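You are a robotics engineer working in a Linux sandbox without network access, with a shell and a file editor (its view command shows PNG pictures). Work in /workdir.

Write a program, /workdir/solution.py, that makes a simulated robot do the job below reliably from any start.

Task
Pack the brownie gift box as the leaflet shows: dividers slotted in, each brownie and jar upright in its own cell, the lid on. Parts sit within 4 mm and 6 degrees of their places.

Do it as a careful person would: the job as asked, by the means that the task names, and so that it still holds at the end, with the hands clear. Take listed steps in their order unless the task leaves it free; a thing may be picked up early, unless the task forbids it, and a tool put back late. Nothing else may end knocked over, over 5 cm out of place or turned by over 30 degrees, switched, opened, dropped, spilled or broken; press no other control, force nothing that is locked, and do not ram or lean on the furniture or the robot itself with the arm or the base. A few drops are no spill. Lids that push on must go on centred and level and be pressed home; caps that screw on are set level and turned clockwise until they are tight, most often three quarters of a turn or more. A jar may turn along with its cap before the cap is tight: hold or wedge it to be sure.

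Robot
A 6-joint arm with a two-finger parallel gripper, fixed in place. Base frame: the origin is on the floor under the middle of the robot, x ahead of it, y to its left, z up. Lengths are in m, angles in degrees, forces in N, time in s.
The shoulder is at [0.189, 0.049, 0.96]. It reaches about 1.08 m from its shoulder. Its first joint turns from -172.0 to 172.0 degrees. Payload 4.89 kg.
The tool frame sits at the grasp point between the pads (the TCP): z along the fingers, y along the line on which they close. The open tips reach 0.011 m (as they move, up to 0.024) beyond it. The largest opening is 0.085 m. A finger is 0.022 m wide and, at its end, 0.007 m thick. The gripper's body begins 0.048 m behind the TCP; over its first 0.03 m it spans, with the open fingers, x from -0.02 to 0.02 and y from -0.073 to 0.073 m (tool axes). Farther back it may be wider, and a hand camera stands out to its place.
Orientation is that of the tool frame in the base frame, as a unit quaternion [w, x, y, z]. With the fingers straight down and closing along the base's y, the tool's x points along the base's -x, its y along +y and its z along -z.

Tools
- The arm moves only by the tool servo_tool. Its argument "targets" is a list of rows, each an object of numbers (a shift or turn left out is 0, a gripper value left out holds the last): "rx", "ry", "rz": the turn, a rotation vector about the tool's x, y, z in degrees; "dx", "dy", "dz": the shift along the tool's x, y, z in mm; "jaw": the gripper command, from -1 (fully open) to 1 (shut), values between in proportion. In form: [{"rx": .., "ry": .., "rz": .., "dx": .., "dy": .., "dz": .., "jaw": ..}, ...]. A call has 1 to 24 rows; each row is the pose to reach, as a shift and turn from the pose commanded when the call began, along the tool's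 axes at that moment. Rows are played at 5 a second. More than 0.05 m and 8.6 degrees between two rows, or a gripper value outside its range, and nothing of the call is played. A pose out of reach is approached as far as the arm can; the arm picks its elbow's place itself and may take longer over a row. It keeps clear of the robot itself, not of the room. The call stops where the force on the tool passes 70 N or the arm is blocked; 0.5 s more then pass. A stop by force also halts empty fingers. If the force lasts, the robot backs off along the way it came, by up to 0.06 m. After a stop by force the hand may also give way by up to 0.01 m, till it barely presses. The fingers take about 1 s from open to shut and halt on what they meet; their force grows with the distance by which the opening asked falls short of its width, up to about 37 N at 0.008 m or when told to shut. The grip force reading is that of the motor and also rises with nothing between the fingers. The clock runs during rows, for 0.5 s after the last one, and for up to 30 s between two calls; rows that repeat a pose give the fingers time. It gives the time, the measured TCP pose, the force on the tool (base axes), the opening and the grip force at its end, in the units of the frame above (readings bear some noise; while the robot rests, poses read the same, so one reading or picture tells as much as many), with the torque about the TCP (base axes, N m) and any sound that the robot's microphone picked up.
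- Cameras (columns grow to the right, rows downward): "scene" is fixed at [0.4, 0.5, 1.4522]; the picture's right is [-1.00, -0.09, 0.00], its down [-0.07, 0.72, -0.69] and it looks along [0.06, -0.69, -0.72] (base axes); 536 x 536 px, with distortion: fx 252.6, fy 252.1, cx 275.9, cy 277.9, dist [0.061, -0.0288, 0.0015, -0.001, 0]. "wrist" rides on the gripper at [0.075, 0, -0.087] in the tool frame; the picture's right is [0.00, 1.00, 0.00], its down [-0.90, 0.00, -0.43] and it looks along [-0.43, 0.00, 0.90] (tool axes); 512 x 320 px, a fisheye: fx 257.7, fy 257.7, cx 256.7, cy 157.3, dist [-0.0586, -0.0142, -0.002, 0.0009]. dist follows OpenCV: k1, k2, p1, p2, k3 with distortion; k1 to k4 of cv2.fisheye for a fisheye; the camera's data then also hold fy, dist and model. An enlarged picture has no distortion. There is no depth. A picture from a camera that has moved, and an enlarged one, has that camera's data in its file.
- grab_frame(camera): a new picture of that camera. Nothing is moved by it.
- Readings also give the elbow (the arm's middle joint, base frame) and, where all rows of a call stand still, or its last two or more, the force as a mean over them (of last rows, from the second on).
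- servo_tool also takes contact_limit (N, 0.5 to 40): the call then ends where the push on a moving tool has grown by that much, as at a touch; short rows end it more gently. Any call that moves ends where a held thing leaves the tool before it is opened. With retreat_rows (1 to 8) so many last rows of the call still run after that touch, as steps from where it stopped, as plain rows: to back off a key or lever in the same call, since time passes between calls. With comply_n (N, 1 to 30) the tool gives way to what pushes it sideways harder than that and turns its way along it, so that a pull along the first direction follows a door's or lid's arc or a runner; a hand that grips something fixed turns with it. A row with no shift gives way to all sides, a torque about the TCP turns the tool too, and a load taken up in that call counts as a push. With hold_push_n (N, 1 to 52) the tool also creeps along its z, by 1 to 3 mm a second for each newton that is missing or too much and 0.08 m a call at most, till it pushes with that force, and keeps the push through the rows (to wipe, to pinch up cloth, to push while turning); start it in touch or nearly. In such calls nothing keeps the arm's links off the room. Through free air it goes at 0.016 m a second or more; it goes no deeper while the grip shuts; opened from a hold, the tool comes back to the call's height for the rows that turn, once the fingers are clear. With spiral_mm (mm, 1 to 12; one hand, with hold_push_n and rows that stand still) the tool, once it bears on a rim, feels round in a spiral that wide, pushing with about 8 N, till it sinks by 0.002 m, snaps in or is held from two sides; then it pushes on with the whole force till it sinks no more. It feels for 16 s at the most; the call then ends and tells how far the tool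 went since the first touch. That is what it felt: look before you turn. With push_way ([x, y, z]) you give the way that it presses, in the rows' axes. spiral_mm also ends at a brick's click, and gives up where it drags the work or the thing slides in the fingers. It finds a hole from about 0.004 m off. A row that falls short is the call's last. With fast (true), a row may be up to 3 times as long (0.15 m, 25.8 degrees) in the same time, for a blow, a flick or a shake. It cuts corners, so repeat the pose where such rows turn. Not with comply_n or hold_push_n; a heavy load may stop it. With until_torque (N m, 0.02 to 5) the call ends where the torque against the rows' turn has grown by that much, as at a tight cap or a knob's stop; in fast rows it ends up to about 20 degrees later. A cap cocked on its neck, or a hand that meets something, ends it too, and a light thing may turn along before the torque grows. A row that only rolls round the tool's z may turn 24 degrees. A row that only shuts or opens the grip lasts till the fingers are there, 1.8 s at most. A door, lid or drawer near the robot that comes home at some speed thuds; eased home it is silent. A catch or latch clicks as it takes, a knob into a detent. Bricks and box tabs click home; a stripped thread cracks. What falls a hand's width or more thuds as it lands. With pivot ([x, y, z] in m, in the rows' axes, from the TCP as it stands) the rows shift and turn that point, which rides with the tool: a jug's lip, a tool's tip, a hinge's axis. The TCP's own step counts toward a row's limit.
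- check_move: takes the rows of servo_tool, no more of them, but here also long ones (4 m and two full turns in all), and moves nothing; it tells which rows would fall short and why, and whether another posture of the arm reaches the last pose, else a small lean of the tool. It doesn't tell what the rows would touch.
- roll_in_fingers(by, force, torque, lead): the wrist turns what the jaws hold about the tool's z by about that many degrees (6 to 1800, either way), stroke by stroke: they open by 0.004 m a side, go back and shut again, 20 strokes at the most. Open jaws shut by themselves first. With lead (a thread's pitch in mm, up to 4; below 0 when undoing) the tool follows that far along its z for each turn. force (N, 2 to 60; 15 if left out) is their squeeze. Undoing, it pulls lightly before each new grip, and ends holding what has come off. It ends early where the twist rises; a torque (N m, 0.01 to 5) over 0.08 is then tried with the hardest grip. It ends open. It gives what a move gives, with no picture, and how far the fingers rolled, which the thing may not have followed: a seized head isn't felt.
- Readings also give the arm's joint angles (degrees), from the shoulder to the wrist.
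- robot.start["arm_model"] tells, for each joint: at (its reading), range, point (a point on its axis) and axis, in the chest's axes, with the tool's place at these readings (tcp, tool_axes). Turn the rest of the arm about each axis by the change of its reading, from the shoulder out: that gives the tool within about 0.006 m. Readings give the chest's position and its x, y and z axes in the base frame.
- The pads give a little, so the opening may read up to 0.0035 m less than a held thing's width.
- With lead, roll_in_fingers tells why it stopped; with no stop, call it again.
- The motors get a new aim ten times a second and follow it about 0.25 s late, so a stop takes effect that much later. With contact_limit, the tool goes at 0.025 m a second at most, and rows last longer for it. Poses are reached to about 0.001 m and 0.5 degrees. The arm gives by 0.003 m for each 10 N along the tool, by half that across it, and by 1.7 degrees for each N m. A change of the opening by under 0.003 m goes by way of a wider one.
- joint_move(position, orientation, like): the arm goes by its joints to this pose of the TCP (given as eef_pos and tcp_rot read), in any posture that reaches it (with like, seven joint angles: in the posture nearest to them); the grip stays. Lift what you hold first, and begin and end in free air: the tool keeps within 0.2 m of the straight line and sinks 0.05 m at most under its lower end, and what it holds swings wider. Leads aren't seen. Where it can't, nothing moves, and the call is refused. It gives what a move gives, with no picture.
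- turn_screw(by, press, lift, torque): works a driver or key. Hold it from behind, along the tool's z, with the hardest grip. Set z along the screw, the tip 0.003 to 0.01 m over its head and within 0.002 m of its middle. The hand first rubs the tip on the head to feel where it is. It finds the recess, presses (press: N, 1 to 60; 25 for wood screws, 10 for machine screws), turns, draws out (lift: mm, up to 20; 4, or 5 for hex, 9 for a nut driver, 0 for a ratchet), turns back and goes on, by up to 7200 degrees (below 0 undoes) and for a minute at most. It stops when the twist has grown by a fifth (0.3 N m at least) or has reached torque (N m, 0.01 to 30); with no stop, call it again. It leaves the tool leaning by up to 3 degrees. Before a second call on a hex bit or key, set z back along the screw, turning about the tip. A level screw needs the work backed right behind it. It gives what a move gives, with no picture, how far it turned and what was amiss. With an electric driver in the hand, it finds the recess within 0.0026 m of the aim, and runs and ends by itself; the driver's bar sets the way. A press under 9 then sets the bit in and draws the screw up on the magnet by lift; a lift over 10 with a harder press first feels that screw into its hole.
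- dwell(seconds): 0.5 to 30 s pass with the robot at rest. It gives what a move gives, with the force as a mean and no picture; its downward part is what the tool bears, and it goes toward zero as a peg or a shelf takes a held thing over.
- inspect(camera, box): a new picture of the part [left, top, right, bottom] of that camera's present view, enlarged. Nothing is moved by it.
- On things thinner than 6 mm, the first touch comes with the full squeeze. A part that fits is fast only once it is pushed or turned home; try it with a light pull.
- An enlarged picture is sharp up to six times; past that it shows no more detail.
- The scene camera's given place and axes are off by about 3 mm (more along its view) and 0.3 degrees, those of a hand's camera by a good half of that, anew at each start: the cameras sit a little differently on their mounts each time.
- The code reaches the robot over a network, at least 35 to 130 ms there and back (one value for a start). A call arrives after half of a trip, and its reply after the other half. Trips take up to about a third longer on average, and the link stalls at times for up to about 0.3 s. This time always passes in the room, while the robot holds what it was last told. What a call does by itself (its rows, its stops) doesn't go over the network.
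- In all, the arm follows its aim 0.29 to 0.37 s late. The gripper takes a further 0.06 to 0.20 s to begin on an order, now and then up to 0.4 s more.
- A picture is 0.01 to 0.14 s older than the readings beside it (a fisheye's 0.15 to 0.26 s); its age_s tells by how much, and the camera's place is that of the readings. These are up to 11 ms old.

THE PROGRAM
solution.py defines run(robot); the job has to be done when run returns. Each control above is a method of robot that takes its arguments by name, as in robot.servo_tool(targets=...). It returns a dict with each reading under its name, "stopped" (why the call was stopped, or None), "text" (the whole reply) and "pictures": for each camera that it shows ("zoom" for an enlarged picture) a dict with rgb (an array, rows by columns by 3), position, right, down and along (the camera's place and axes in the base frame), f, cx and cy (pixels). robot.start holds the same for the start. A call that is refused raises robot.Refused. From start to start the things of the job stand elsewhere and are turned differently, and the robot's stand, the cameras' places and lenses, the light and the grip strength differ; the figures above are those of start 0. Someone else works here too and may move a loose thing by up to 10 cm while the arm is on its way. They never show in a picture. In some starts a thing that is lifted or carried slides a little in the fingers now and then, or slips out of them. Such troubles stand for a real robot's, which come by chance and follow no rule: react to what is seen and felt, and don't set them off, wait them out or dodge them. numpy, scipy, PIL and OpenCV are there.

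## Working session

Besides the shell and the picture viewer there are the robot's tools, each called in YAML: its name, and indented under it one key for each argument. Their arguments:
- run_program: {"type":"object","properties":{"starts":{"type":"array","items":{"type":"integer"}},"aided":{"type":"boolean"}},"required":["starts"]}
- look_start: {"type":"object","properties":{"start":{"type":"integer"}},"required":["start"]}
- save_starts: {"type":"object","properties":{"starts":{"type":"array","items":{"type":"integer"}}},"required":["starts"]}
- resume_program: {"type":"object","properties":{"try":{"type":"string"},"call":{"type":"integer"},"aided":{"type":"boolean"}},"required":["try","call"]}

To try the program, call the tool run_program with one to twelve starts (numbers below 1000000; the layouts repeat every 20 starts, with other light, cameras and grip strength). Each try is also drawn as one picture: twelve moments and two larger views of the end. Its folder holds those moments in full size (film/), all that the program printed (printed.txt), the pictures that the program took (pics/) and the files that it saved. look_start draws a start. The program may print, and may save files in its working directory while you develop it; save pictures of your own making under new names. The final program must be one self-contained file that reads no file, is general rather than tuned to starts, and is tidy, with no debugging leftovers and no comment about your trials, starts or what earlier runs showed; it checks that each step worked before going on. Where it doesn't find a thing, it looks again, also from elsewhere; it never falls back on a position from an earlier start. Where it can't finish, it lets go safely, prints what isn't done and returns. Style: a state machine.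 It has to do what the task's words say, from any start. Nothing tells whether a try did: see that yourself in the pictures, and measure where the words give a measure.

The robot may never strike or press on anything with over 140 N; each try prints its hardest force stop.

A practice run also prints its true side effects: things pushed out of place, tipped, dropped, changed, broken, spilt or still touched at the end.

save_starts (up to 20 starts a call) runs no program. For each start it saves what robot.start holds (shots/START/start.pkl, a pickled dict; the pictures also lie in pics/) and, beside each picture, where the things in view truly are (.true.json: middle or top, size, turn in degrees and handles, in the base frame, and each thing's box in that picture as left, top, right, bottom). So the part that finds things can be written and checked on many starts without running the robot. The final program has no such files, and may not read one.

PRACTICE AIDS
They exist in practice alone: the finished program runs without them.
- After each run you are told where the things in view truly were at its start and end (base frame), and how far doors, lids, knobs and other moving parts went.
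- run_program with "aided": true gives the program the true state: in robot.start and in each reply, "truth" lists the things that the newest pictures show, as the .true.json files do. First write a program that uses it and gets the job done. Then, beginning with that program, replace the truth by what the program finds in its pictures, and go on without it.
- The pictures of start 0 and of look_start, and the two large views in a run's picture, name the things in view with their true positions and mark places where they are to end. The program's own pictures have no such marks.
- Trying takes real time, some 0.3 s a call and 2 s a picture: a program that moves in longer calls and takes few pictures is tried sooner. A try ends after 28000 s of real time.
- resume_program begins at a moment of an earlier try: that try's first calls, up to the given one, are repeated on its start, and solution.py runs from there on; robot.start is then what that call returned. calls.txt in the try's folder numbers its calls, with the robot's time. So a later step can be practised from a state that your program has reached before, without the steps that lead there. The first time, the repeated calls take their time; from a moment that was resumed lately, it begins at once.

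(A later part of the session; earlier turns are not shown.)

```bash
cd /workdir; cat src/60_parts*
```

```text
# ---------------------------------------------------------------- the box and the fixtures
# The box frame lies in the middle of the rim: x across the box, away from the robot, y along it.

TABLE_HEIGHT = 0.74
RIM_HEIGHT, BOX_DEPTH = 46 * MM, 38 * MM
BOX_HALF, BOX_INNER = np.array([82.5, 107.5]) * MM, np.array([73.5, 98.5]) * MM
PITCH, SLOT_WIDTH, SLOT_DEPTH = 50 * MM, 4 * MM, 5.5 * MM
LEAFLET_WIDTH, LEAFLET_HEIGHT, LEAFLET_LEAN = 0.42, 0.30, 30
RACK_HALF, RACK_HEIGHT, RACK_TOP = np.array([55, 84]) * MM, 18 * MM, 40 * MM
RACK_PLACES = [("long", 72 * MM), ("long", 36 * MM), ("short", 0), ("short", -36 * MM), ("short", -72 * MM)]


@functools.cache
def box_outline(slots):
    outline = Outline()
    for axis, side in itertools.product((0, 1), (1, -1)):
        out, along = np.eye(3)[axis] * side, np.eye(3)[1 - axis]
        outer, inner, length = BOX_HALF[axis], BOX_INNER[axis], BOX_HALF[1 - axis] - 6 * MM
        outline.line(out * outer - along * length, out * outer + along * length, 24, out, 1, "rim")
        cells = 4 - axis
        for middle in (np.arange(cells) - (cells - 1) / 2) * PITCH:
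            outline.line(out * inner + along * (middle - 18 * MM), out * inner + along * (middle + 18 * MM),
                         5, -out, 1, "rim", face=-out)
        for middle in (np.arange(cells - 1) - (cells - 2) / 2) * PITCH * slots:
            for wall in (1, -1) * slots:
                at = along * (middle + wall * SLOT_WIDTH / 2)
                outline.line(at + out * (inner + MM), at + out * (inner + SLOT_DEPTH - MM), 3,
                             -along * wall, 1, "slot")
    return outline


def box_walls(box):
    inner, outer = np.array([*BOX_INNER, 0]), np.array([*BOX_HALF, 0])
    return [Block.between(out * inner - along * outer - UP * BOX_DEPTH, (out + along) * outer, box)
            for out, along in SIDES]


def leaflet_outline():
    outline, half = Outline(), LEAFLET_WIDTH / 2
    slope = turn(y=LEAFLET_LEAN)[:3, 2]
    outline.line((0, -half, 0), (0, half, 0), 30, (-1, 0, 0))
    for side in (1, -1):
        foot = np.array([0, side * half, 0])
        outline.line(foot, foot + slope * LEAFLET_HEIGHT / 2, 20, (0, side, 0))
    return outline


# ---------------------------------------------------------------- the loose parts

PAD_HALF_WIDTH = 11 * MM


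class Hold(collections.namedtuple("Hold", "cost yaw tilt twist roll opening width bite offset pivot", defaults=[0])):
    """A way to pinch a part. The fingers close along the part's y axis turned by `yaw`, lean by
    `tilt` about that line, and reach `bite` below the top, `offset` from its middle. They are off
    square by `twist`, and by `roll` about a line `pivot` below the top."""

    def tool(self):
        """The tool in the part's frame."""
        along = PAD_HALF_WIDTH * np.sin(np.radians(self.tilt))
        askew = turn(z=self.twist) @ about(-self.pivot * UP, turn(x=self.roll))
        return (turn(z=self.yaw) @ askew @ shift(along - self.offset, 0, abs(along) - self.bite)
                @ FINGERS_DOWN @ turn(y=-self.tilt) @ shift(z=-tip_reach(self.width)))


class Part:
    """A loose thing of the job. Its frame lies in the middle of its top face."""

    turns = (0, 180)

    def __init__(self, kind, place):
        self.kind, self.pose = kind, place
        self.blocks = [Block.between((*-self.half, -self.height), (*self.half, 0), place)]

    def at(self, place):
        return type(self)(self.kind, place)

    def bounds(self, margin=0.0):
        return apply(self.blocks[0].frame, corners(self.blocks[0].half + (margin, margin, 0)))

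    def top(self):
        grid = np.array([(x, y, 0) for x in np.linspace(-1, 1, 6) for y in np.linspace(-1, 1, 4)])
        return apply(self.pose, grid * (*self.half - MM, 0))

    def approach(self, tool, distance):
        """The pose from which the tool comes in to take hold."""
        return shift(z=distance) @ tool

    def squeeze(self, hold):
        """The opening to ask for."""
        return 0.0

    def closed(self, hold):
        """What a hold becomes as the closing fingers square the part."""
        return hold._replace(twist=0)

    def shown_by(self, fit, views, white):
        """Whether what was fitted is this part."""
        return fit.support("top", "seam") > 0.5

    def slid(self, view, frame, slides, swings):
        """Poses that the part may have slid to between the fingers."""
        return [shift(*slide * MM) @ about(frame[:3, 3], turn(*view.tool[:3, 1] * swing)) @ frame
                for slide in slides for swing in swings]


class Divider(Part):
    height, press, slack = 35 * MM, 12, 16 * MM

    def __init__(self, kind, place):
        self.half = np.array([103 if kind == "long" else 78, 1.5]) * MM
        self.outline = self.shape(*self.half)
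        super().__init__(kind, place)

    @staticmethod
    @functools.cache
    def shape(length, skin):
        outline = Outline()
        for side in (1, -1):
            for start in np.arange(-2, 2) * PITCH:
                a, b = np.clip([start + 6 * MM, start + PITCH - 6 * MM], 9 * MM - length, length - 9 * MM)
                outline.line((a, side * skin, 0), (b, side * skin, 0), 8, (0, side, 0), tag="top")
            for end in (length, -length):
                outline.line((0.92 * end, side * skin, 0), (end, side * skin, 0), 3, (0, side, 0), tag="tip")
            outline.line((side * length, -skin / 2, 0), (side * length, skin / 2, 0), 4, (side, 0, 0),
                         tag="end", face=(side, 0, 1))
        return outline

    def holds(self):
        offset = PITCH / 2 if self.kind == "long" else 0
        return [Hold(0, yaw, 0, 0, 0, 16 * MM, 3 * MM, 18 * MM, offset) for yaw in self.turns]

    def shown_by(self, fit, views, white):
        return fit.support("top") > 0.35 and golden(views, self.at(fit.pose).top(), white) > 0.6

    def fit_ends(self, views, start, spread, reaches, blocks=()):
        """Slides the outline along the divider until it ends where the divider does."""
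        fits = {x: Fit(views, self.outline, start @ shift(x * MM), spread, reaches, blocks) for x in range(-12, 13, 4)}
        return fits[max(fits, key=lambda x: sum(map(fits[x].support, ("top", "tip", "end"))) - abs(x) / 60)]

    def fit_standing(self, views, blocks):
        starts = [self.pose @ shift(y=y * MM) @ turn(z=yaw) for y in np.arange(-9, 9.1) for yaw in np.arange(-5, 5.1, 0.5)]
        rough = starts[np.argmax(sum(self.outline.scan(view, starts, MM) for view in views))]
        return self.fit_ends(views, rough, (4, 1, 0.3, 0.01, 0.01, 0.5), (1.5, 1.2, 0.8), blocks)

    def fit_held(self, view):
        return self.fit_ends([view], self.pose, (3, 2, 0.01, 0.01, 0.01, 1), (2.5, 1.2, 0.6, 0.4))

    def fit_seated(self, view, blocks):
        starts = [self.pose @ shift(y=y * MM) for y in (0, 1, -1)]
        return best_fit([view], self.outline, starts, (1, 1, 0.01, 0.01, 0.01, 1), (1.5, 1, 0.7), blocks)


class Fallen(Divider):
    """A divider that has been dropped and rests in any attitude."""

    middle = -Divider.height / 2 * UP

    @staticmethod
    @functools.cache
    def shape(length, skin):
        outline, down = Outline(), -Divider.height * UP
        x, y, _ = np.eye(3)
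        notches, span = ((-1, 0, 1), (0.1, 0.45)) if length > BOX_HALF[0] else ((-0.5, 0.5), (0.55, 0.9))
        for face, side in itertools.product((y, -y), (1, -1)):
            end, edge = face * skin + side * length * x, face * skin + (side < 0) * down
            outline.silhouette(end, end + down, 10, (face, side * x), 0, "end")
            outline.silhouette(edge - length * x, edge + length * x, 24, (face, side * UP), 0, "side")
            for notch in notches:
                wall = face * skin + (notch * PITCH + side * SLOT_WIDTH / 2) * x
                outline.line(wall + span[0] * down, wall + span[1] * down, 3, -side * x, tag="notch", face=face)
        return outline

    def holds(self):
        """By the top if a finger gets behind it, or else flat, by its two long edges."""
        usual, *_ = super().holds()
        holds = []
        for yaw in self.turns:
            for offset, roll in itertools.product((usual.offset, PITCH), (0, 15, -15, 30, -30, 45, -45, 52, -52)):
                holds.append(Hold(abs(roll) / 10 + 4 * (offset > usual.offset), yaw, 0, 0, roll,
                                  round(16 + 0.3 * abs(roll)) * MM, usual.width, (16 + 0.08 * abs(roll)) * MM,
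                                  offset, 15 * MM))
            _, y, z = (self.pose @ turn(z=yaw))[2, :3]
            roll = np.copysign(np.clip(np.degrees(np.arctan2(abs(y), z)), 62, 118), -y)
            width = self.height * abs(np.sin(np.radians(roll)))
            for tilt, offset in itertools.product((0, 20, -20), np.linspace(-1, 1, 9) * (self.half[0] - 8 * MM)):
                holds.append(Hold(12 + abs(offset) / 0.03 + abs(tilt) / 10, yaw, tilt, 0, roll, self.height + 10 * MM,
                                  width, 13 * MM, offset, self.height / 2))
        return holds

    @staticmethod
    def flat(hold):
        return abs(hold.roll) > 60

    def snug(self, hold):
        """Where the open fingers go last: down to whatever bears the divider, or up, raising its top."""
        if self.flat(hold):
            return hold._replace(bite=(24 + 0.3 * abs(abs(hold.roll) - 90)) * MM)
        return hold._replace(bite=16 * MM, pivot=self.height)

    def approach(self, tool, distance):
        return tool @ shift(z=-distance)

    def squeeze(self, hold):
        return self.flat(hold) * (hold.width - 4 * MM)

    def closed(self, hold):
        return hold._replace(roll=np.copysign(90, hold.roll) * self.flat(hold))

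    def covered(self, frames, gold):
        """For each of many poses, how much of a GoldMap's gold the divider would cover."""
        x, z = np.meshgrid(np.linspace(-1, 1, 41)[1::2] * self.half[0], np.linspace(0, -self.height, 15)[1::2])
        points = np.array([apply(frame, np.stack([x, 0 * x, z], -1).reshape(-1, 3)) for frame in frames])
        ray = (gold.view.eye - points) @ frames[:, :3, :3]
        area = np.abs(ray) @ (0, self.height, 2 * self.half[1]) / np.linalg.norm(ray, axis=-1) ** 3
        return (gold.at(points) * area).sum(1)

    def fit_anyhow(self, golds, blocks):
        """A random search that narrows in on the gold, then a fit of the edges with either one as the top."""
        best = np.array([self.pose @ about(self.middle, turn(x=roll)) for roll in range(0, 180, 15)])
        random = np.random.default_rng(0)
        for spread in np.outer(0.75 ** np.arange(8), (10, 8, 8, 12, 5, 5)):
            moves = np.array([about(self.middle, nudge(change)) for change in random.normal(0, spread, (600, 6))])
            frames = np.concatenate([best, np.resize(best, moves.shape) @ moves])
            best = frames[np.argsort(-sum(self.covered(frames, gold) for gold in golds))[:12]]
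        starts = [frame @ about(self.middle, turn(x=roll)) for frame in best[::4] for roll in (0, 180)]
        starts = [start for start in starts if lean(start) < 150]
        return best_fit([gold.view for gold in golds], self.outline, starts, (3, 3, 3, 6, 2, 2), (4, 2.5, 1.2), blocks)


class Sweet(Part):
    """A brownie or a jar."""

    turns, press, slack = (0, 90, 180, 270), 0, 2.5 * MM

    def __init__(self, kind, place):
        self.round = kind == "jar"
        self.width, self.height = (39 * MM, 34 * MM) if self.round else (41 * MM, 30 * MM)
        self.half, self.outline = np.full(2, self.width / 2), self.shape(self.round)
        super().__init__(kind, place)

    @staticmethod
    @functools.cache
    def shape(round_, glare=False):
        if round_:
            outline = Outline().ring(19 * MM, 0, "top", UP, 0.8 * MM).ring(19 * MM, -8.7 * MM, "seam", -UP)
            outline.ring(19.65 * MM, -15.8 * MM, "side", sign=1).ring(19.65 * MM, -27 * MM, "side", sign=-1)
            return outline.ring(19.65 * MM, -34 * MM, "side", -UP, 4 * MM)
        half = (20.1 * MM, 20.1 * MM)
        outline = Outline().slab(half, -1.1 * MM, -5.2 * MM, 1.5 * MM, ("top", "", "seam"))
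        if glare:
            outline.rectangle((18.6 * MM, 18.6 * MM), 0, 8, 1, "glare")
        return outline.slab(half, -5.2 * MM, -30 * MM, 1.5 * MM, ("", "side", "side"))

    def resting(self, spot, attitude):
        """The pose in which the sweet rests on this spot: upright, on a side or upside down."""
        tall = self.width if abs(attitude[2, 2]) < 0.5 else self.height
        return shift(*spot + tall / 2 * UP) @ attitude @ shift(z=self.height / 2)

    def holds(self):
        yaws, twists = (range(0, 360, 15), (0,)) if self.round else (self.turns, (0, 12, -12, 24, -24))
        return [Hold(abs(tilt) / 10 + abs(twist) / 5 + abs(roll) / 3 + 1.5 * (margin < 14), yaw, tilt, twist, roll,
                     self.width + round(margin + 0.6 * abs(twist) + 0.3 * abs(roll)) * MM, self.width, 12 * MM, 0)
                for yaw, tilt, twist, roll, margin in itertools.product(
                    yaws, range(-50, 51, 10), twists, (0, 8, -8, 16, -16), (14, 9))]

    def squeeze(self, hold):
        return hold.width - 4 * MM

    def shown_by(self, fit, views, white):
        return fit.support("top", "seam") > 0.5 and sweet_kind(views, fit.pose, self.round, white, ()) in (None, self.kind)

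    def fit_standing(self, views, blocks):
        middle = shift(z=-self.height / 2)
        upright = shift(*self.pose[:3, 3]) @ turn(z=heading(self.pose))
        starts = [self.pose] + [upright @ shift(z=z * MM) for z in (0, 4, -4)]
        starts += [upright @ middle @ turn(*8 * out) @ inv(middle) for out, _ in SIDES]
        return best_fit(views, self.outline, starts, (6, 6, 6, 8, 8, 5), (6, 4, 2.5, 1.2), blocks)

    def fit_held(self, view):
        starts = self.slid(view, self.pose, np.outer((0, -4, -8), UP), (0, 10, -10, 20, -20))
        rough = best_fit([view], self.outline, starts, (6, 6, 6, 8, 8, 5), (6, 4, 2.5, 1.2, 0.8)).pose
        across = unit(np.cross(view.tool[:3, 1], rough[:3, 3] - view.eye))
        starts = self.slid(view, rough, np.outer((0, 3, -3), across), (0, 5, -5, 12, -12))
        return best_fit([view], self.outline, starts, (6, 6, 6, 8, 8, 5), (2.5, 1.5, 1, 0.8))

    def fit_seated(self, view, blocks):
        starts = [self.pose @ shift(x * MM, y * MM) for x in (0, 2, -2) for y in (0, 2, -2)]
        starts += [] if self.round else [self.pose @ turn(z=yaw) for yaw in (6, -6)]
        outline, spin = self.shape(self.round, glare=self.kind == "toffee"), 0.01 if self.round else 4
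        return best_fit([view], outline, starts, (2, 2, 0.01, 0.01, 0.01, spin), (2, 1.2, 0.8), blocks)


class Toppled(Sweet):
    """A sweet that lies on a side or upside down. Its own top still carries its frame."""

    @staticmethod
    @functools.cache
    def shape(round_):
        if round_:
            outline = copy.copy(Sweet.shape(round_))
            for out, _ in SIDES:
                outline.line(-1 * MM * UP, -8 * MM * UP, 2, out, radius=19 * MM)
                outline.line(-13 * MM * UP, -30 * MM * UP, 4, out, radius=19.65 * MM)
            return outline
        outline = Outline().slab((20.1 * MM, 20.1 * MM), -1.1 * MM, -30 * MM, 1.5 * MM, ("top", "side", "side"))
        for out, along in SIDES:
            middle = out * 20.1 * MM - 5.2 * MM * UP
            outline.line(middle - along * 18 * MM, middle + along * 18 * MM, 12, -UP, 1, "seam", out)
        return outline

    def holds(self):
        """Holds that lean by about 45 degrees allow a quarter turn; the others just move the sweet."""
        holds = []
        for yaw, side, slant in itertools.product(self.turns, (1, -1), (45, 35, 55, 20, 0)):
            tilt = 90 * round(lean(self.pose) / 90) - slant
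            bite = 12 * MM if tilt < 120 else self.height - 12 * MM + 2 * PAD_HALF_WIDTH * np.sin(np.radians(tilt))
            if abs((self.pose @ turn(z=yaw))[2, 1]) < 0.5:
                holds.append(Hold(abs(slant - 45) / 5, yaw, side * tilt, 0, 0, self.width + 14 * MM,
                                  self.width, bite, side * 3 * MM))
        return holds

    def shown_by(self, fit, views, white):
        return fit.support() > 0.45

    def fit_among(self, views, attitudes, reach, blocks):
        """The best fit in any of these attitudes, on the table within `reach` of the present place."""
        spot = np.append(apply(self.pose, -self.height / 2 * UP)[:2], TABLE_HEIGHT + 3 * MM)
        steps = np.arange(-reach, reach + MM, 3 * MM)
        shifts, starts = np.array([shift(x, y) for x in steps for y in steps]), []
        for attitude in attitudes:
            frames = shifts @ self.resting(spot, attitude)
            scores = sum(self.outline.scan(view, frames, 2 * MM) for view in views)
            starts.append((scores.max(), frames[scores.argmax()]))
        starts = [frame for _, frame in sorted(starts, key=lambda start: -start[0])[:12]]
        starts += [self.pose] * int(lean(self.pose) > 45)
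        return best_fit(views, self.outline, starts, (4, 4, 4, 6, 6, 0.01 if self.round else 6), (4, 2.5, 1.2), blocks)

    def fit_unknown(self, views, blocks):
        attitudes = [turn(z=yaw) @ turn(y=tip) for tip, span in ((90, 360), (180, 90)) for yaw in range(0, span, 10)]
        return self.fit_among(views, attitudes, 24 * MM, blocks)

    def fit_standing(self, views, blocks):
        attitudes = [turn(z=yaw) @ pose(self.pose[:3, :3]) for yaw in (0, 8, -8, 16, -16)]
        return self.fit_among(views, attitudes, 12 * MM, blocks)


class Lid(Part):
    half, height, border = np.array([85.5, 110.5]) * MM, 18 * MM, 18.45 * MM
    press, slack = 20, 9 * MM
    bow = np.array([25, 8.9, 22]) * MM
    outline = (Outline().slab(half, 0, -height, 0, ("top", "", "side"))
               .rectangle(half - border, 0, 16, 1, "top"))

    def __init__(self, kind, place):
        super().__init__(kind, place)
        self.blocks.append(Block.between(self.bow * (-1, -1, 0), self.bow, place))

    def holds(self):
        return [Hold(abs(tilt) / 10 + 3 * (yaw % 180 > 0), yaw, tilt, 0, 0, width + 16 * MM, width, -4 * MM, 0)
                for yaw, width in zip((0, 90, 180, 270), 2 * self.bow[[1, 0, 1, 0]]) for tilt in range(-50, 51, 5)]

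    def fit_standing(self, views, blocks):
        return Fit(views, self.outline, self.pose, (8, 8, 3, 2, 2, 4), (9, 5, 2.5, 1.2), blocks)

    def fit_held(self, view):
        starts = self.slid(view, self.pose, np.outer((0, -6), UP), (0, 6, -6, 12, -12))
        return best_fit([view], self.outline, starts, (6, 6, 6, 6, 6, 3), (6, 4, 2.5, 1.2, 0.8))

    def fit_seated(self, view, blocks):
        return self.fit_standing([view], blocks)


def packing_order():
    """The leaflet's steps: each part with its place in the box frame."""
    level = shift(z=Divider.height - BOX_DEPTH)
    steps = [Divider("long", level @ shift(x * PITCH) @ turn(z=90)) for x in (-0.5, 0.5)]
    steps += [Divider("short", level @ shift(y=y * PITCH)) for y in (0, -1, 1)]
    cells = dict(jar=[(0, 0.5)], toffee=[(1, 0.5), (0, 1.5)], pistachio=[(1, -0.5)],
                 raspberry=[(1, 1.5)], blondie=[(1, -1.5)])
    for kind, places in cells.items():
        for place, side in itertools.product(places, (1, -1)):
            sweet = Sweet(kind, shift(*side * PITCH * np.array(place), -BOX_DEPTH))
            steps.append(sweet.at(sweet.pose @ shift(z=sweet.height)))
    return steps + [Lid("lid", shift(z=2 * MM))]
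```

```bash
cd /workdir; cat src/70_bench*; cat src/55_room*; cat src/50_motion*
```

```text
# ---------------------------------------------------------------- the work bench

TABLE_SPAN = ((-0.22, 0.52), (-0.52, 0.6))
SURVEY_SPOTS = [(-0.06, 0), (-0.06, -0.27), (0.17, -0.27), (0.17, 0), (0.24, 0.3), (-0.02, 0.28)]


class Setback(Exception):
    """A step did not work out."""


class NoWay(Setback):
    """The hand has no clear way to a pose and has not moved."""


class Bench:
    """What is known of the table and the things on it, and the ways to look at them."""

    def __init__(self, robot):
        self.arm = Arm(robot)
        self.room = Room(self.arm)
        self.box = self.table = self.white = self.rack = self.bare = None
        self.racked = list(RACK_PLACES)
        self.load, self.done = None, []

    def skin(self, opening):
        """Points on the hand and on the part that it carries."""
        blocks = self.load.blocks if self.load else []
        return np.vstack([hand_skin(round(opening, 3)), *(block.skin(0.015) for block in blocks)])

    def move(self, *goals, **options):
        if not self.arm.move(*goals, **options):
            raise Setback("a move was cut short")

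    def go(self, goal, opening=None, skip=()):
        """Takes the hand to `goal` on a clear route."""
        gap, route = self.room.route(self.arm.aim, goal, self.skin(max(self.arm.opening, opening or 0)), skip)
        DBG.log('      route', round(gap * 1000), route and len(route))  # DBG
        if route is None:
            raise NoWay("there is no clear way to move")
        self.move(*route, step=45 * MM if gap > 12 * MM else 20 * MM, opening=opening)

    def look_at(self, points, distance, yaws=(), slants=(20, 30, 40, 50)):
        """A picture of these points, taken along one of the given headings if there is room."""
        target = points.mean(0)
        outward = np.degrees(np.arctan2(*(target - self.arm.kinematics.foot)[1::-1]))
        yaws = [*yaws, outward, outward + 30, outward - 30]
        tools = [sighting(target, distance, yaw, slant, 14) for slant in slants for yaw in yaws]
        self.go(self.room.roomiest(tools, self.skin(FULL_OPENING)), FULL_OPENING)
        return self.arm.look(points)

    def glance(self, spot, radius, distance, yaw):
        """A picture of this part of the table, in a list; none if the hand cannot get there."""
        points = apply(self.table, corners([radius, radius, 0]) + (*spot, 0))
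        try:
            return [self.look_at(points, distance, [heading(self.table) + yaw])]
        except NoWay:
            return []

    def rim_corners(self, margin):
        return apply(self.box, corners([*BOX_HALF + margin, 0]))

    def chart(self, height, step):
        return Chart(self.table @ shift(z=height), *TABLE_SPAN, step)

    def screens(self):
        """The fixtures that can hide a part."""
        return self.room.blocks(skip=["table", "walls", "jig", *self.room.parts])

    def set_box(self, box):
        self.box, self.table = box, box @ shift(z=-RIM_HEIGHT)
        self.room.hub = box @ shift(-0.04, 0, 0.1)
        self.room.fixtures.update(
            table=[Block.between((-0.22, -1, -0.04), (1, 1, 0), self.table)],
            jig=[Block.between((*-BOX_HALF - 0.01, 0), (*BOX_HALF + 0.01, 0.016), self.table)],
            box=[Block.between((*-BOX_HALF, -RIM_HEIGHT), (*BOX_HALF, 0), box)])

    def confirm_box(self, guess):
        """Looks at a supposed place of the box from above; tells whether the box is there."""
        if guess[:3, 0] @ (guess[:3, 3] - self.arm.kinematics.foot) < 0:
            guess = guess @ turn(z=180)
        self.go(sighting(apply(guess, (0.04, -0.03, 0)), 0.42, heading(guess), 22, 18), FULL_OPENING)
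        view = self.arm.look(apply(guess, corners([*BOX_HALF + 0.03, 0])))
        (_, place), = find_box([view], Chart(guess, (-0.15, 0.15), (-0.17, 0.17), 2 * MM), np.arange(-9, 9.1, 1.5))
        fit = Fit([view], box_outline(False), place, (5, 5, 3, 0.01, 0.01, 2), (4, 3, 1.5))
        DBG.log('      box', round(fit.support(), 2), DBG.P(fit.pose))  # DBG
        if fit.support() > 0.5:
            self.set_box(fit.pose)
        return self.box is not None

    def track_box(self, view, blocks=()):
        """Follows the small shifts of the box in its jig."""
        fit = Fit([view], box_outline(False), self.box, (3, 3, 0.01, 0.01, 0.01, 0.5), (3, 1.5, 1, 0.7), blocks)
        DBG.log('      track', round(fit.support(), 2), DBG.P(inv(self.box) @ fit.pose))  # DBG
        if fit.support() > 0.5:
            self.set_box(fit.pose)

    def map_fixtures(self, views, doubt):
        """Enters the walls and the leaflet, whose ends may be out by `doubt`."""
        self.room.fixtures["walls"] = find_side_walls(views, self.table, self.white)
        leaflet = find_leaflet(views, self.table, self.white)
        if leaflet is None:
            raise Setback("the leaflet is not in view")
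        half = LEAFLET_WIDTH / 2 + doubt
        self.room.fixtures["leaflet"] = [
            Block.between((0, -half, 0), (0.01, half, LEAFLET_HEIGHT), leaflet @ turn(y=LEAFLET_LEAN)),
            Block.between((0.06, -half, 0), (0.15, half, 0.09), leaflet)]

    def map_rack(self, views):
        """Enters the rack and the dividers that have not been taken from it."""
        if not self.racked:
            return
        chart, yaws = self.chart(RACK_TOP, 2 * MM), np.arange(-180, 180, 2.0)
        if self.rack is not None:
            chart, yaws = Chart(self.rack, (-0.26, 0.26), (-0.26, 0.26), 2 * MM), np.arange(-30, 31, 2.0)
        rack = find_rack(views, chart, yaws, self.white, self.room.fixtures["box"], self.racked)
        if rack is not None:
            self.room.parts = [part for part in self.room.parts if not self.slots_of(part)]
            self.room.parts += [Divider(kind, rack @ shift(y=y)) for kind, y in self.racked]
            self.rack, self.room.fixtures["rack"] = rack, [
                Block.between((*-RACK_HALF, -RACK_TOP), (*RACK_HALF, RACK_HEIGHT - RACK_TOP), rack)]

    def slots_of(self, part):
        """The entries of `racked` that this part stands for."""
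        return [(kind, y) for kind, y in self.racked if kind == part.kind and self.rack is not None
                and type(part) is Divider and apart(self.rack @ shift(y=y), part.pose) < 17 * MM]

    def remeasure(self, part, views):
        """Replaces a mapped part by what these views show of it; returns it, or None if it is gone."""
        self.room.parts.remove(part)
        blocks = self.screens() + [block for other in self.room.parts for block in other.blocks]
        fit = part.fit_standing(views, blocks)
        DBG.log('      remeasure', part.kind, round(fit.support("top", "seam"), 2), round(fit.support("side", "end"), 2), DBG.P(inv(part.pose) @ fit.pose), 'z', round(fit.pose[2, 3] - part.height - .74, 4), 'lean', round(lean(fit.pose), 1))  # DBG
        if not part.shown_by(fit, views, self.white) or self.taken(part.at(fit.pose)):
            return None
        self.room.parts.append(part.at(fit.pose))
        return self.room.parts[-1]

    def map_sweets(self, views, sure=()):
        """Checks the mapped parts that these views show, other than the sure ones, and enters new sweets."""
        for part in list(self.room.parts):
            showing = [view for view in views if view.sees(part.top(), self.screens()).mean() > 0.85
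                       and unit(view.eye - part.pose[:3, 3])[2] > 0.5]
            if showing and part not in sure and not isinstance(part, Divider):
                self.remeasure(part, showing)
        self.room.parts += find_sweets(views, self.chart(0.034, 1.5 * MM), self.white, self.screens(), self.room.parts)

    def map_lid(self, views):
        if not self.mapped("lid"):
            self.room.parts += find_lid(views, self.chart(Lid.height, 3 * MM), self.screens())

    def map_strays(self, views):
        """Takes a closer look at whatever these views show on the table that the map lacks."""
        for place in find_strays(views, self.chart(0, 3 * MM), self.white, self.room.blocks(skip=["table"])):
            closer = []
            for yaw in (45, -45):
                if all(block.distance(place[:3, 3]) > 10 * MM for part in self.room.parts for block in part.blocks):
                    closer += self.glance((inv(self.table) @ place)[:2, 3], 0.07, 0.26, yaw)
                    self.map_sweets(closer)
            if len(closer) == 2:
                self.map_toppled(closer, place)

    def map_toppled(self, views, place):
        blocks = self.screens() + [block for part in self.room.parts for block in part.blocks]
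        fits = {part: part.fit_unknown(views, blocks) for part in (Toppled("jar", place), Toppled("brownie", place))}
        part = max(fits, key=lambda part: fits[part].evidence())
        DBG.log('      toppled', [(q.kind, round(f.support(), 2), round(f.evidence()), round(lean(f.pose))) for q, f in fits.items()], DBG.P(fits[part].pose))  # DBG
        if fits[part].evidence() > 15 and not self.taken(part.at(fits[part].pose)):
            self.room.parts.append(part.at(fits[part].pose))

    def gold_maps(self, views):
        """The gold in these views that no known thing accounts for."""
        known = [block for part in (*self.room.parts, *self.packed()) for block in part.blocks]
        return [GoldMap(view, self.white, known + self.room.fixtures["leaflet"]) for view in views]

    def map_fallen(self, views, kind):
        """Enters a divider that these views show anywhere, up to the height of one standing on the box."""
        charts = [self.chart(height * MM, 3 * MM) for height in range(2, 65, 15)]
        guess = find_fallen(self.gold_maps(views), charts, kind)
        if guess:
            self.measure_fallen(guess)

    def measure_fallen(self, guess):
        """Measures a dropped divider from three sides; enters and returns it if it is there."""
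        spot = (inv(self.table) @ guess.blocks[0].frame)[:2, 3]
        views = [view for yaw in (70, 0, -70) for view in self.glance(spot, 0.12, 0.3, yaw)]
        if len(views) < 2:
            return None
        fit = guess.fit_anyhow(self.gold_maps(views), self.room.fixtures["leaflet"])
        DBG.log('      anyhow', [v.n for v in views], round(fit.support("side"), 2), round(fit.support("end"), 2), round(fit.support("notch"), 2), DBG.P(fit.pose), 'lean', round(lean(fit.pose)))  # DBG
        if fit.support("side") < 0.4 or fit.support("end") < 0.3:
            return None
        self.room.parts.insert(0, guess.at(fit.pose))
        return self.room.parts[0]

    def packed(self):
        return [part.at(self.box @ part.pose) for part in self.done]

    def taken(self, part):
        """Whether a mapped part already fills the place of this one."""
        return any(other.blocks[0].distance(part.blocks[0].frame[:3, 3]) < 12 * MM for other in self.room.parts)

    def map_bare_table(self, views):
        """Notes the places around the box where there is plain table to stand a sweet on."""
        chart = Chart(self.table, (-0.22, 0.3), (-0.45, 0.45), 5 * MM)
        plain = cv2.blur(bare_table(views, chart, self.white), (15, 15), borderType=cv2.BORDER_CONSTANT) > 0.9
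        self.bare = chart.points[::3, ::3][plain[::3, ::3]]

    def free_spots(self):
        """The plain places on the table, those with the most room around them first."""
        gaps = np.min([block.distance(self.bare + 0.04 * UP) for block in self.room.blocks(skip=["table"])], 0)
        return self.bare[np.argsort(0.1 * np.linalg.norm(self.bare - self.box[:3, 3], axis=1) - gaps.clip(0, 0.1))]

    def mapped(self, kind):
        return [part for part in self.room.parts if part.kind == kind and not isinstance(part, Toppled)]


HOVER = 70 * MM


def sighting(target, distance, yaw, slant, bearing):
    """The tool pose from which the camera sees `target` at `slant` from the vertical, along the
    heading `yaw`, and at `bearing` from the fingers' direction."""
    ray = np.array([-np.sin(np.radians(bearing)), 0, np.cos(np.radians(bearing))])
    return (shift(*target) @ turn(z=yaw) @ FINGERS_DOWN @ turn(y=bearing - slant)
            @ shift(*-(CAMERA_MOUNT[:3, 3] + distance * ray)))


class Room:
    """What the hand and the arm must keep clear of: fixtures, as blocks by name, and loose parts."""

    AMPLE, ENOUGH = 30 * MM, 20 * MM

    def __init__(self, arm):
        self.arm, self.fixtures, self.parts = arm, {}, []
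        self.misses = []  # tool poses at which the fingers got no hold
        self.hub = shift(*arm.tool[:3, 3])

    def blocks(self, skip=()):
        things = [*self.fixtures.items(), *((part, part.blocks) for part in self.parts)]
        return [block for thing, own in things if thing not in skip for block in own]

    def gaps(self, tool, skin, blocks, slack):
        """The gap to each block at this pose, up to AMPLE; -1 if a joint has less than `slack` left."""
        solved = self.arm.kinematics.solve(tool)
        if solved is None or self.arm.kinematics.slack(solved[0]) < slack:
            return np.full(len(blocks) + 1, -1.0)
        _, centres, radii = solved
        points = apply(tool, skin)
        middle = points.mean(0)
        spheres = np.vstack([middle, centres])
        radii = np.append(np.linalg.norm(points - middle, axis=1).max(), radii)
        gaps = [self.AMPLE]
        for block in blocks:
            rough = block.distance(spheres) - radii
            if rough[0] < self.AMPLE:
                rough[0] = block.distance(points).min()
            gaps.append(min(rough.min(), self.AMPLE))
        return np.array(gaps)

    def clearance(self, tool, skin, skip=()):
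        return self.gaps(tool, skin, self.blocks(skip), 12).min()

    def exits(self, tool):
        """Ways from a pose into the open: up, back toward the robot, or to the hub above the box."""
        x, y, z = (inv(self.hub) @ tool)[:3, 3]
        upright = turn(z=swing_twist(tool @ FINGERS_DOWN)[1]) @ FINGERS_DOWN
        ways = [[tool]]
        for height in (0, 0.1):
            up, back = (pose(tool[:3, :3], apply(self.hub, (depth, y, max(z, height)))) for depth in (x, min(x, 0)))
            hub = shift(*apply(self.hub, (0, 0, height))) @ upright
            level = pose(tool[:3, :3], apply(self.hub, (min(x, 0), y, z)))
            ways += [[tool, up], [tool, back], [tool, up, back], [tool, hub], [tool, up, hub], [tool, level]]
        return ways

    def route(self, start, goal, skin, skip=()):
        """The shortest route that keeps well clear, or else the clearest, as (gap, waypoints).
        A block that is near at either end may stay as near for a little of the way."""
        blocks, legs = self.blocks(skip), {}
        ends = [(tool, self.gaps(tool, skin, blocks, -9).clip(-0.03)) for tool in (start, goal)]

        def leg_gap(a, b, least):
            gap = self.ENOUGH
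            for tool in self.arm.line(a, b, 20 * MM):
                gaps = self.gaps(tool, skin, blocks, 3)
                excused = np.minimum(*(near - 2 * MM + 0.15 * travel(tool, end) for end, near in ends))
                gap = gaps[gaps < excused].min(initial=gap)
                if gap <= least:
                    break
            return gap

        routes = [out + home[::-1] for out in self.exits(start) for home in self.exits(goal)]
        best = (3 * MM, None)
        for route in sorted(routes, key=lambda route: sum(travel(a, b) + 0.01 for a, b in zip(route, route[1:]))):
            gap = self.ENOUGH
            for a, b in zip(route, route[1:]):
                key = a.tobytes() + b.tobytes()
                if gap > best[0] and key not in legs:
                    legs[key] = leg_gap(a, b, best[0])
                gap = min(gap, legs.get(key, gap))
            if gap > best[0] and self.arm.reaches(*route[1:]):
                best = (gap, route[1:])
            if best[0] >= self.ENOUGH:
                break
        return best

    def reachable(self, *tools):
        upright = turn(z=swing_twist(tools[0] @ FINGERS_DOWN)[1]) @ FINGERS_DOWN
        return self.arm.reaches(shift(*self.hub[:3, 3]) @ upright, *tools)

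    def roomiest(self, tools, skin, skip=()):
        """The first of these poses that has room to spare, or else the one with the most."""
        best_gap, best = 0, tools[0]
        for tool in tools:
            gap = self.clearance(tool, skin, skip)
            if gap > best_gap and self.reachable(tool):
                best_gap, best = gap, tool
            if best_gap >= self.ENOUGH:
                break
        return best

    def plan_grasp(self, part):
        """The most upright hold on a part that leaves room, as (cost, hold); None if there is none."""
        now = swing_twist(self.arm.aim @ FINGERS_DOWN)[1] - heading(part.pose)
        best_gap, best, reachable = 0, None, {}
        for cost, hold in sorted((hold.cost + abs(wrap(hold.yaw - now)) / 200, hold) for hold in part.holds()):
            tool, skin, way = part.pose @ hold.tool(), hand_skin(hold.opening), (hold.yaw, hold.tilt, hold.roll)
            gap = self.clearance(tool, skin, [part]) if reachable.get(way, lean(tool) > 122) else 0
            if any(travel(tool, miss) < 15 * MM for miss in self.misses):
                gap = min(gap, 0.1 * MM)
            if gap > best_gap and all(block.distance(apply(tool, skin)).min() > MM for block in part.blocks):
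                gap = min(gap, self.clearance(part.approach(tool, HOVER), skin, [part]))
                if gap > best_gap:
                    reachable[way] = self.reachable(part.approach(tool, HOVER), tool)
                    best_gap, best = (gap + 0.2 * MM, (cost, hold)) if reachable[way] else (best_gap, best)
            if best and best_gap > 6 * MM - cost * 0.3 * MM:
                break
        DBG.log('      plan', part.kind, round(best_gap * 1000, 1), best and tuple(round(float(v), 3) for v in best[1]))  # DBG
        return best


# ---------------------------------------------------------------- motion

MOST_ROWS = 24


class Arm:
    """Moves the tool to poses in the base frame and takes the hand camera's pictures."""

    def __init__(self, robot):
        self.robot, self.reply = robot, robot.start
        self.kinematics = Kinematics(robot.start)
        self.correction = np.eye(4)
        self.lens = View(robot.start["pictures"]["wrist"], opening=robot.start["grip_width"])
        self.offsets = [self.lens.tool[:3, 3] - robot.start["eef_pos"]]
        self.aim, self.landings = self.tool, 1
        self.jaw = self.opening

    @property
    def tool(self):
        """The measured pose, in the same terms as the hand camera's pose."""
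        w, x, y, z = self.reply["tcp_rot"]
        return pose(Rotation.from_quat([x, y, z, w]).as_matrix(),
                    self.reply["eef_pos"] + np.mean(self.offsets, 0))

    @property
    def opening(self):
        return self.reply["grip_width"]

    @property
    def force(self):
        return np.array(self.reply["contact_force"])

    def line(self, start, goal, step=45 * MM):
        """Poses from start to goal that turn the way the wrist's roll joint allows."""
        (swing_a, yaw_a), (swing_b, yaw_b) = (swing_twist(t @ FINGERS_DOWN) for t in (start, goal))
        change = wrap(yaw_b - yaw_a)
        a, b = self.kinematics.solve(start), self.kinematics.solve(goal)
        if a is not None and b is not None:
            by_joints = (b[0][0] - b[0][6]) - (a[0][0] - a[0][6])
            change += 360 * np.round((by_joints - change) / 360)
        angle = np.hypot(change, np.linalg.norm(swing_b - swing_a))
        rows = max(apart(start, goal) / step, angle / 7.5)
        shares = np.linspace(0, 1, max(int(np.ceil(rows)), 1) + 1)[1:]
        if rows > 1:
            shares = np.concatenate([[0.3 * shares[0]], shares[:-1], [1 - 0.3 * shares[0], 1]])
        return [shift(*start[:3, 3] + s * (goal[:3, 3] - start[:3, 3]))
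                @ turn(z=yaw_a + s * change) @ turn(*swing_a + s * (swing_b - swing_a)) @ FINGERS_DOWN
                for s in shares]

    def path(self, goals, step=45 * MM):
        poses = [self.aim]
        for goal in goals:
            poses += self.line(poses[-1], goal, step)
        return poses[1:]

    def rows(self, poses):
        """The rows for these poses; their turns run on past half a turn."""
        rows, angles, jaw = [], np.zeros(3), np.clip(1 - 2 * self.jaw / FULL_OPENING, -1, 1)
        for step in inv(self.aim) @ np.array(poses):
            short = rotvec(step)
            angles = min(short, short - 360 * unit(short), key=lambda new: np.linalg.norm(new - angles))
            rows.append(dict(zip(("dx", "dy", "dz", "rx", "ry", "rz", "jaw"),
                                 map(float, [*step[:3, 3] / MM, *angles, jaw]))))
        return rows

    def reaches(self, *goals):
        """Asks the robot whether it gets through these poses without meeting itself or a limit."""
        poses = self.path(goals)
        stride = len(poses) // MOST_ROWS + 1
        answer = self.robot.check_move(targets=self.rows(poses[::-stride][::-1]))  # DBG
        if "would fall short" in answer: DBG.log('      NOREACH', DBG.P(goals[-1]), answer["text"][:120])  # DBG
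        return "would fall short" not in answer  # DBG
        return "would fall short" not in self.robot.check_move(targets=self.rows(poses[::-stride][::-1]))

    def follow(self, poses, opening=None, **options):
        """Plays the poses as rows; tells whether it got to the end without a stop."""
        if opening is not None:
            self.jaw = opening
        for first in range(0, len(poses), MOST_ROWS):
            batch = poses[first:first + MOST_ROWS]
            self.reply = self.robot.servo_tool(targets=self.rows(batch), **options)
            DBG.call(self, batch, options)  # DBG
            if self.reply["stopped"] or any(key.startswith("out of reach") for key in self.reply):
                self.aim, self.landings = self.tool, 1
                return False
            self.note_landing(batch[-1], at_rest=len(batch) > 1 and np.allclose(batch[-1], batch[-2]))
            if "hold_push_n" in options:
                self.aim, self.landings = self.tool, 1
        return True

    def note_landing(self, target, at_rest):
        """Each landing scatters a little; their mean tells where the arm really aims."""
        way = apart(self.aim, target)
        self.aim = target.copy()
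        if way > 0.1:
            self.landings = min(self.landings, 1)
        if at_rest and way > 0.5 * MM and np.linalg.norm(self.force) < 2.5:
            self.landings += 1
            self.aim[:3, 3] += (self.tool[:3, 3] - target[:3, 3]) / self.landings

    def move(self, *goals, step=45 * MM, rest=2, **options):
        poses = self.path(goals, step)
        return self.follow(poses + [poses[-1]] * rest, **options)

    def grip(self, opening):
        return self.follow([self.aim] * 3, opening=opening)

    def look(self, points=None):
        """A hand camera picture: the whole view, or enlarged to hold these points."""
        if points is None:
            picture = self.robot.grab_frame(camera="wrist")["pictures"]["wrist"]
        else:
            local = apply(inv(self.tool @ CAMERA_MOUNT @ self.correction), points)
            flat = np.clip(local[:, :2] / np.maximum(local[:, 2:], 0.01), [-1.1, -0.7], [1.1, 0.7])
            low, high = flat.min(0) - 0.02, flat.max(0) + 0.02
            middle, half = (low + high) / 2, np.clip((high - low).max() / 2, 0.11, 0.9)
            rim = middle + half * np.array([[-1, -1], [-1, 1], [1, -1], [1, 1]])
            rim /= np.maximum(np.linalg.norm(rim, axis=1, keepdims=True) / 1.8, 1)
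            pixels = self.lens.project_local(np.column_stack([rim, np.ones(4)]))
            box = [pixels[:2, 0].max(), pixels[::2, 1].max(), pixels[2:, 0].min(), pixels[1::2, 1].min()]
            box = np.clip(box, 0, np.tile(self.lens.size, 2))
            picture = self.robot.inspect(camera="wrist", box=box.tolist())["pictures"]["zoom"]
        view = View(picture, self.correction, self.opening)
        DBG.view(self, view, picture)  # DBG
        self.offsets.append(view.tool[:3, 3] - self.reply["eef_pos"])
        return view
```

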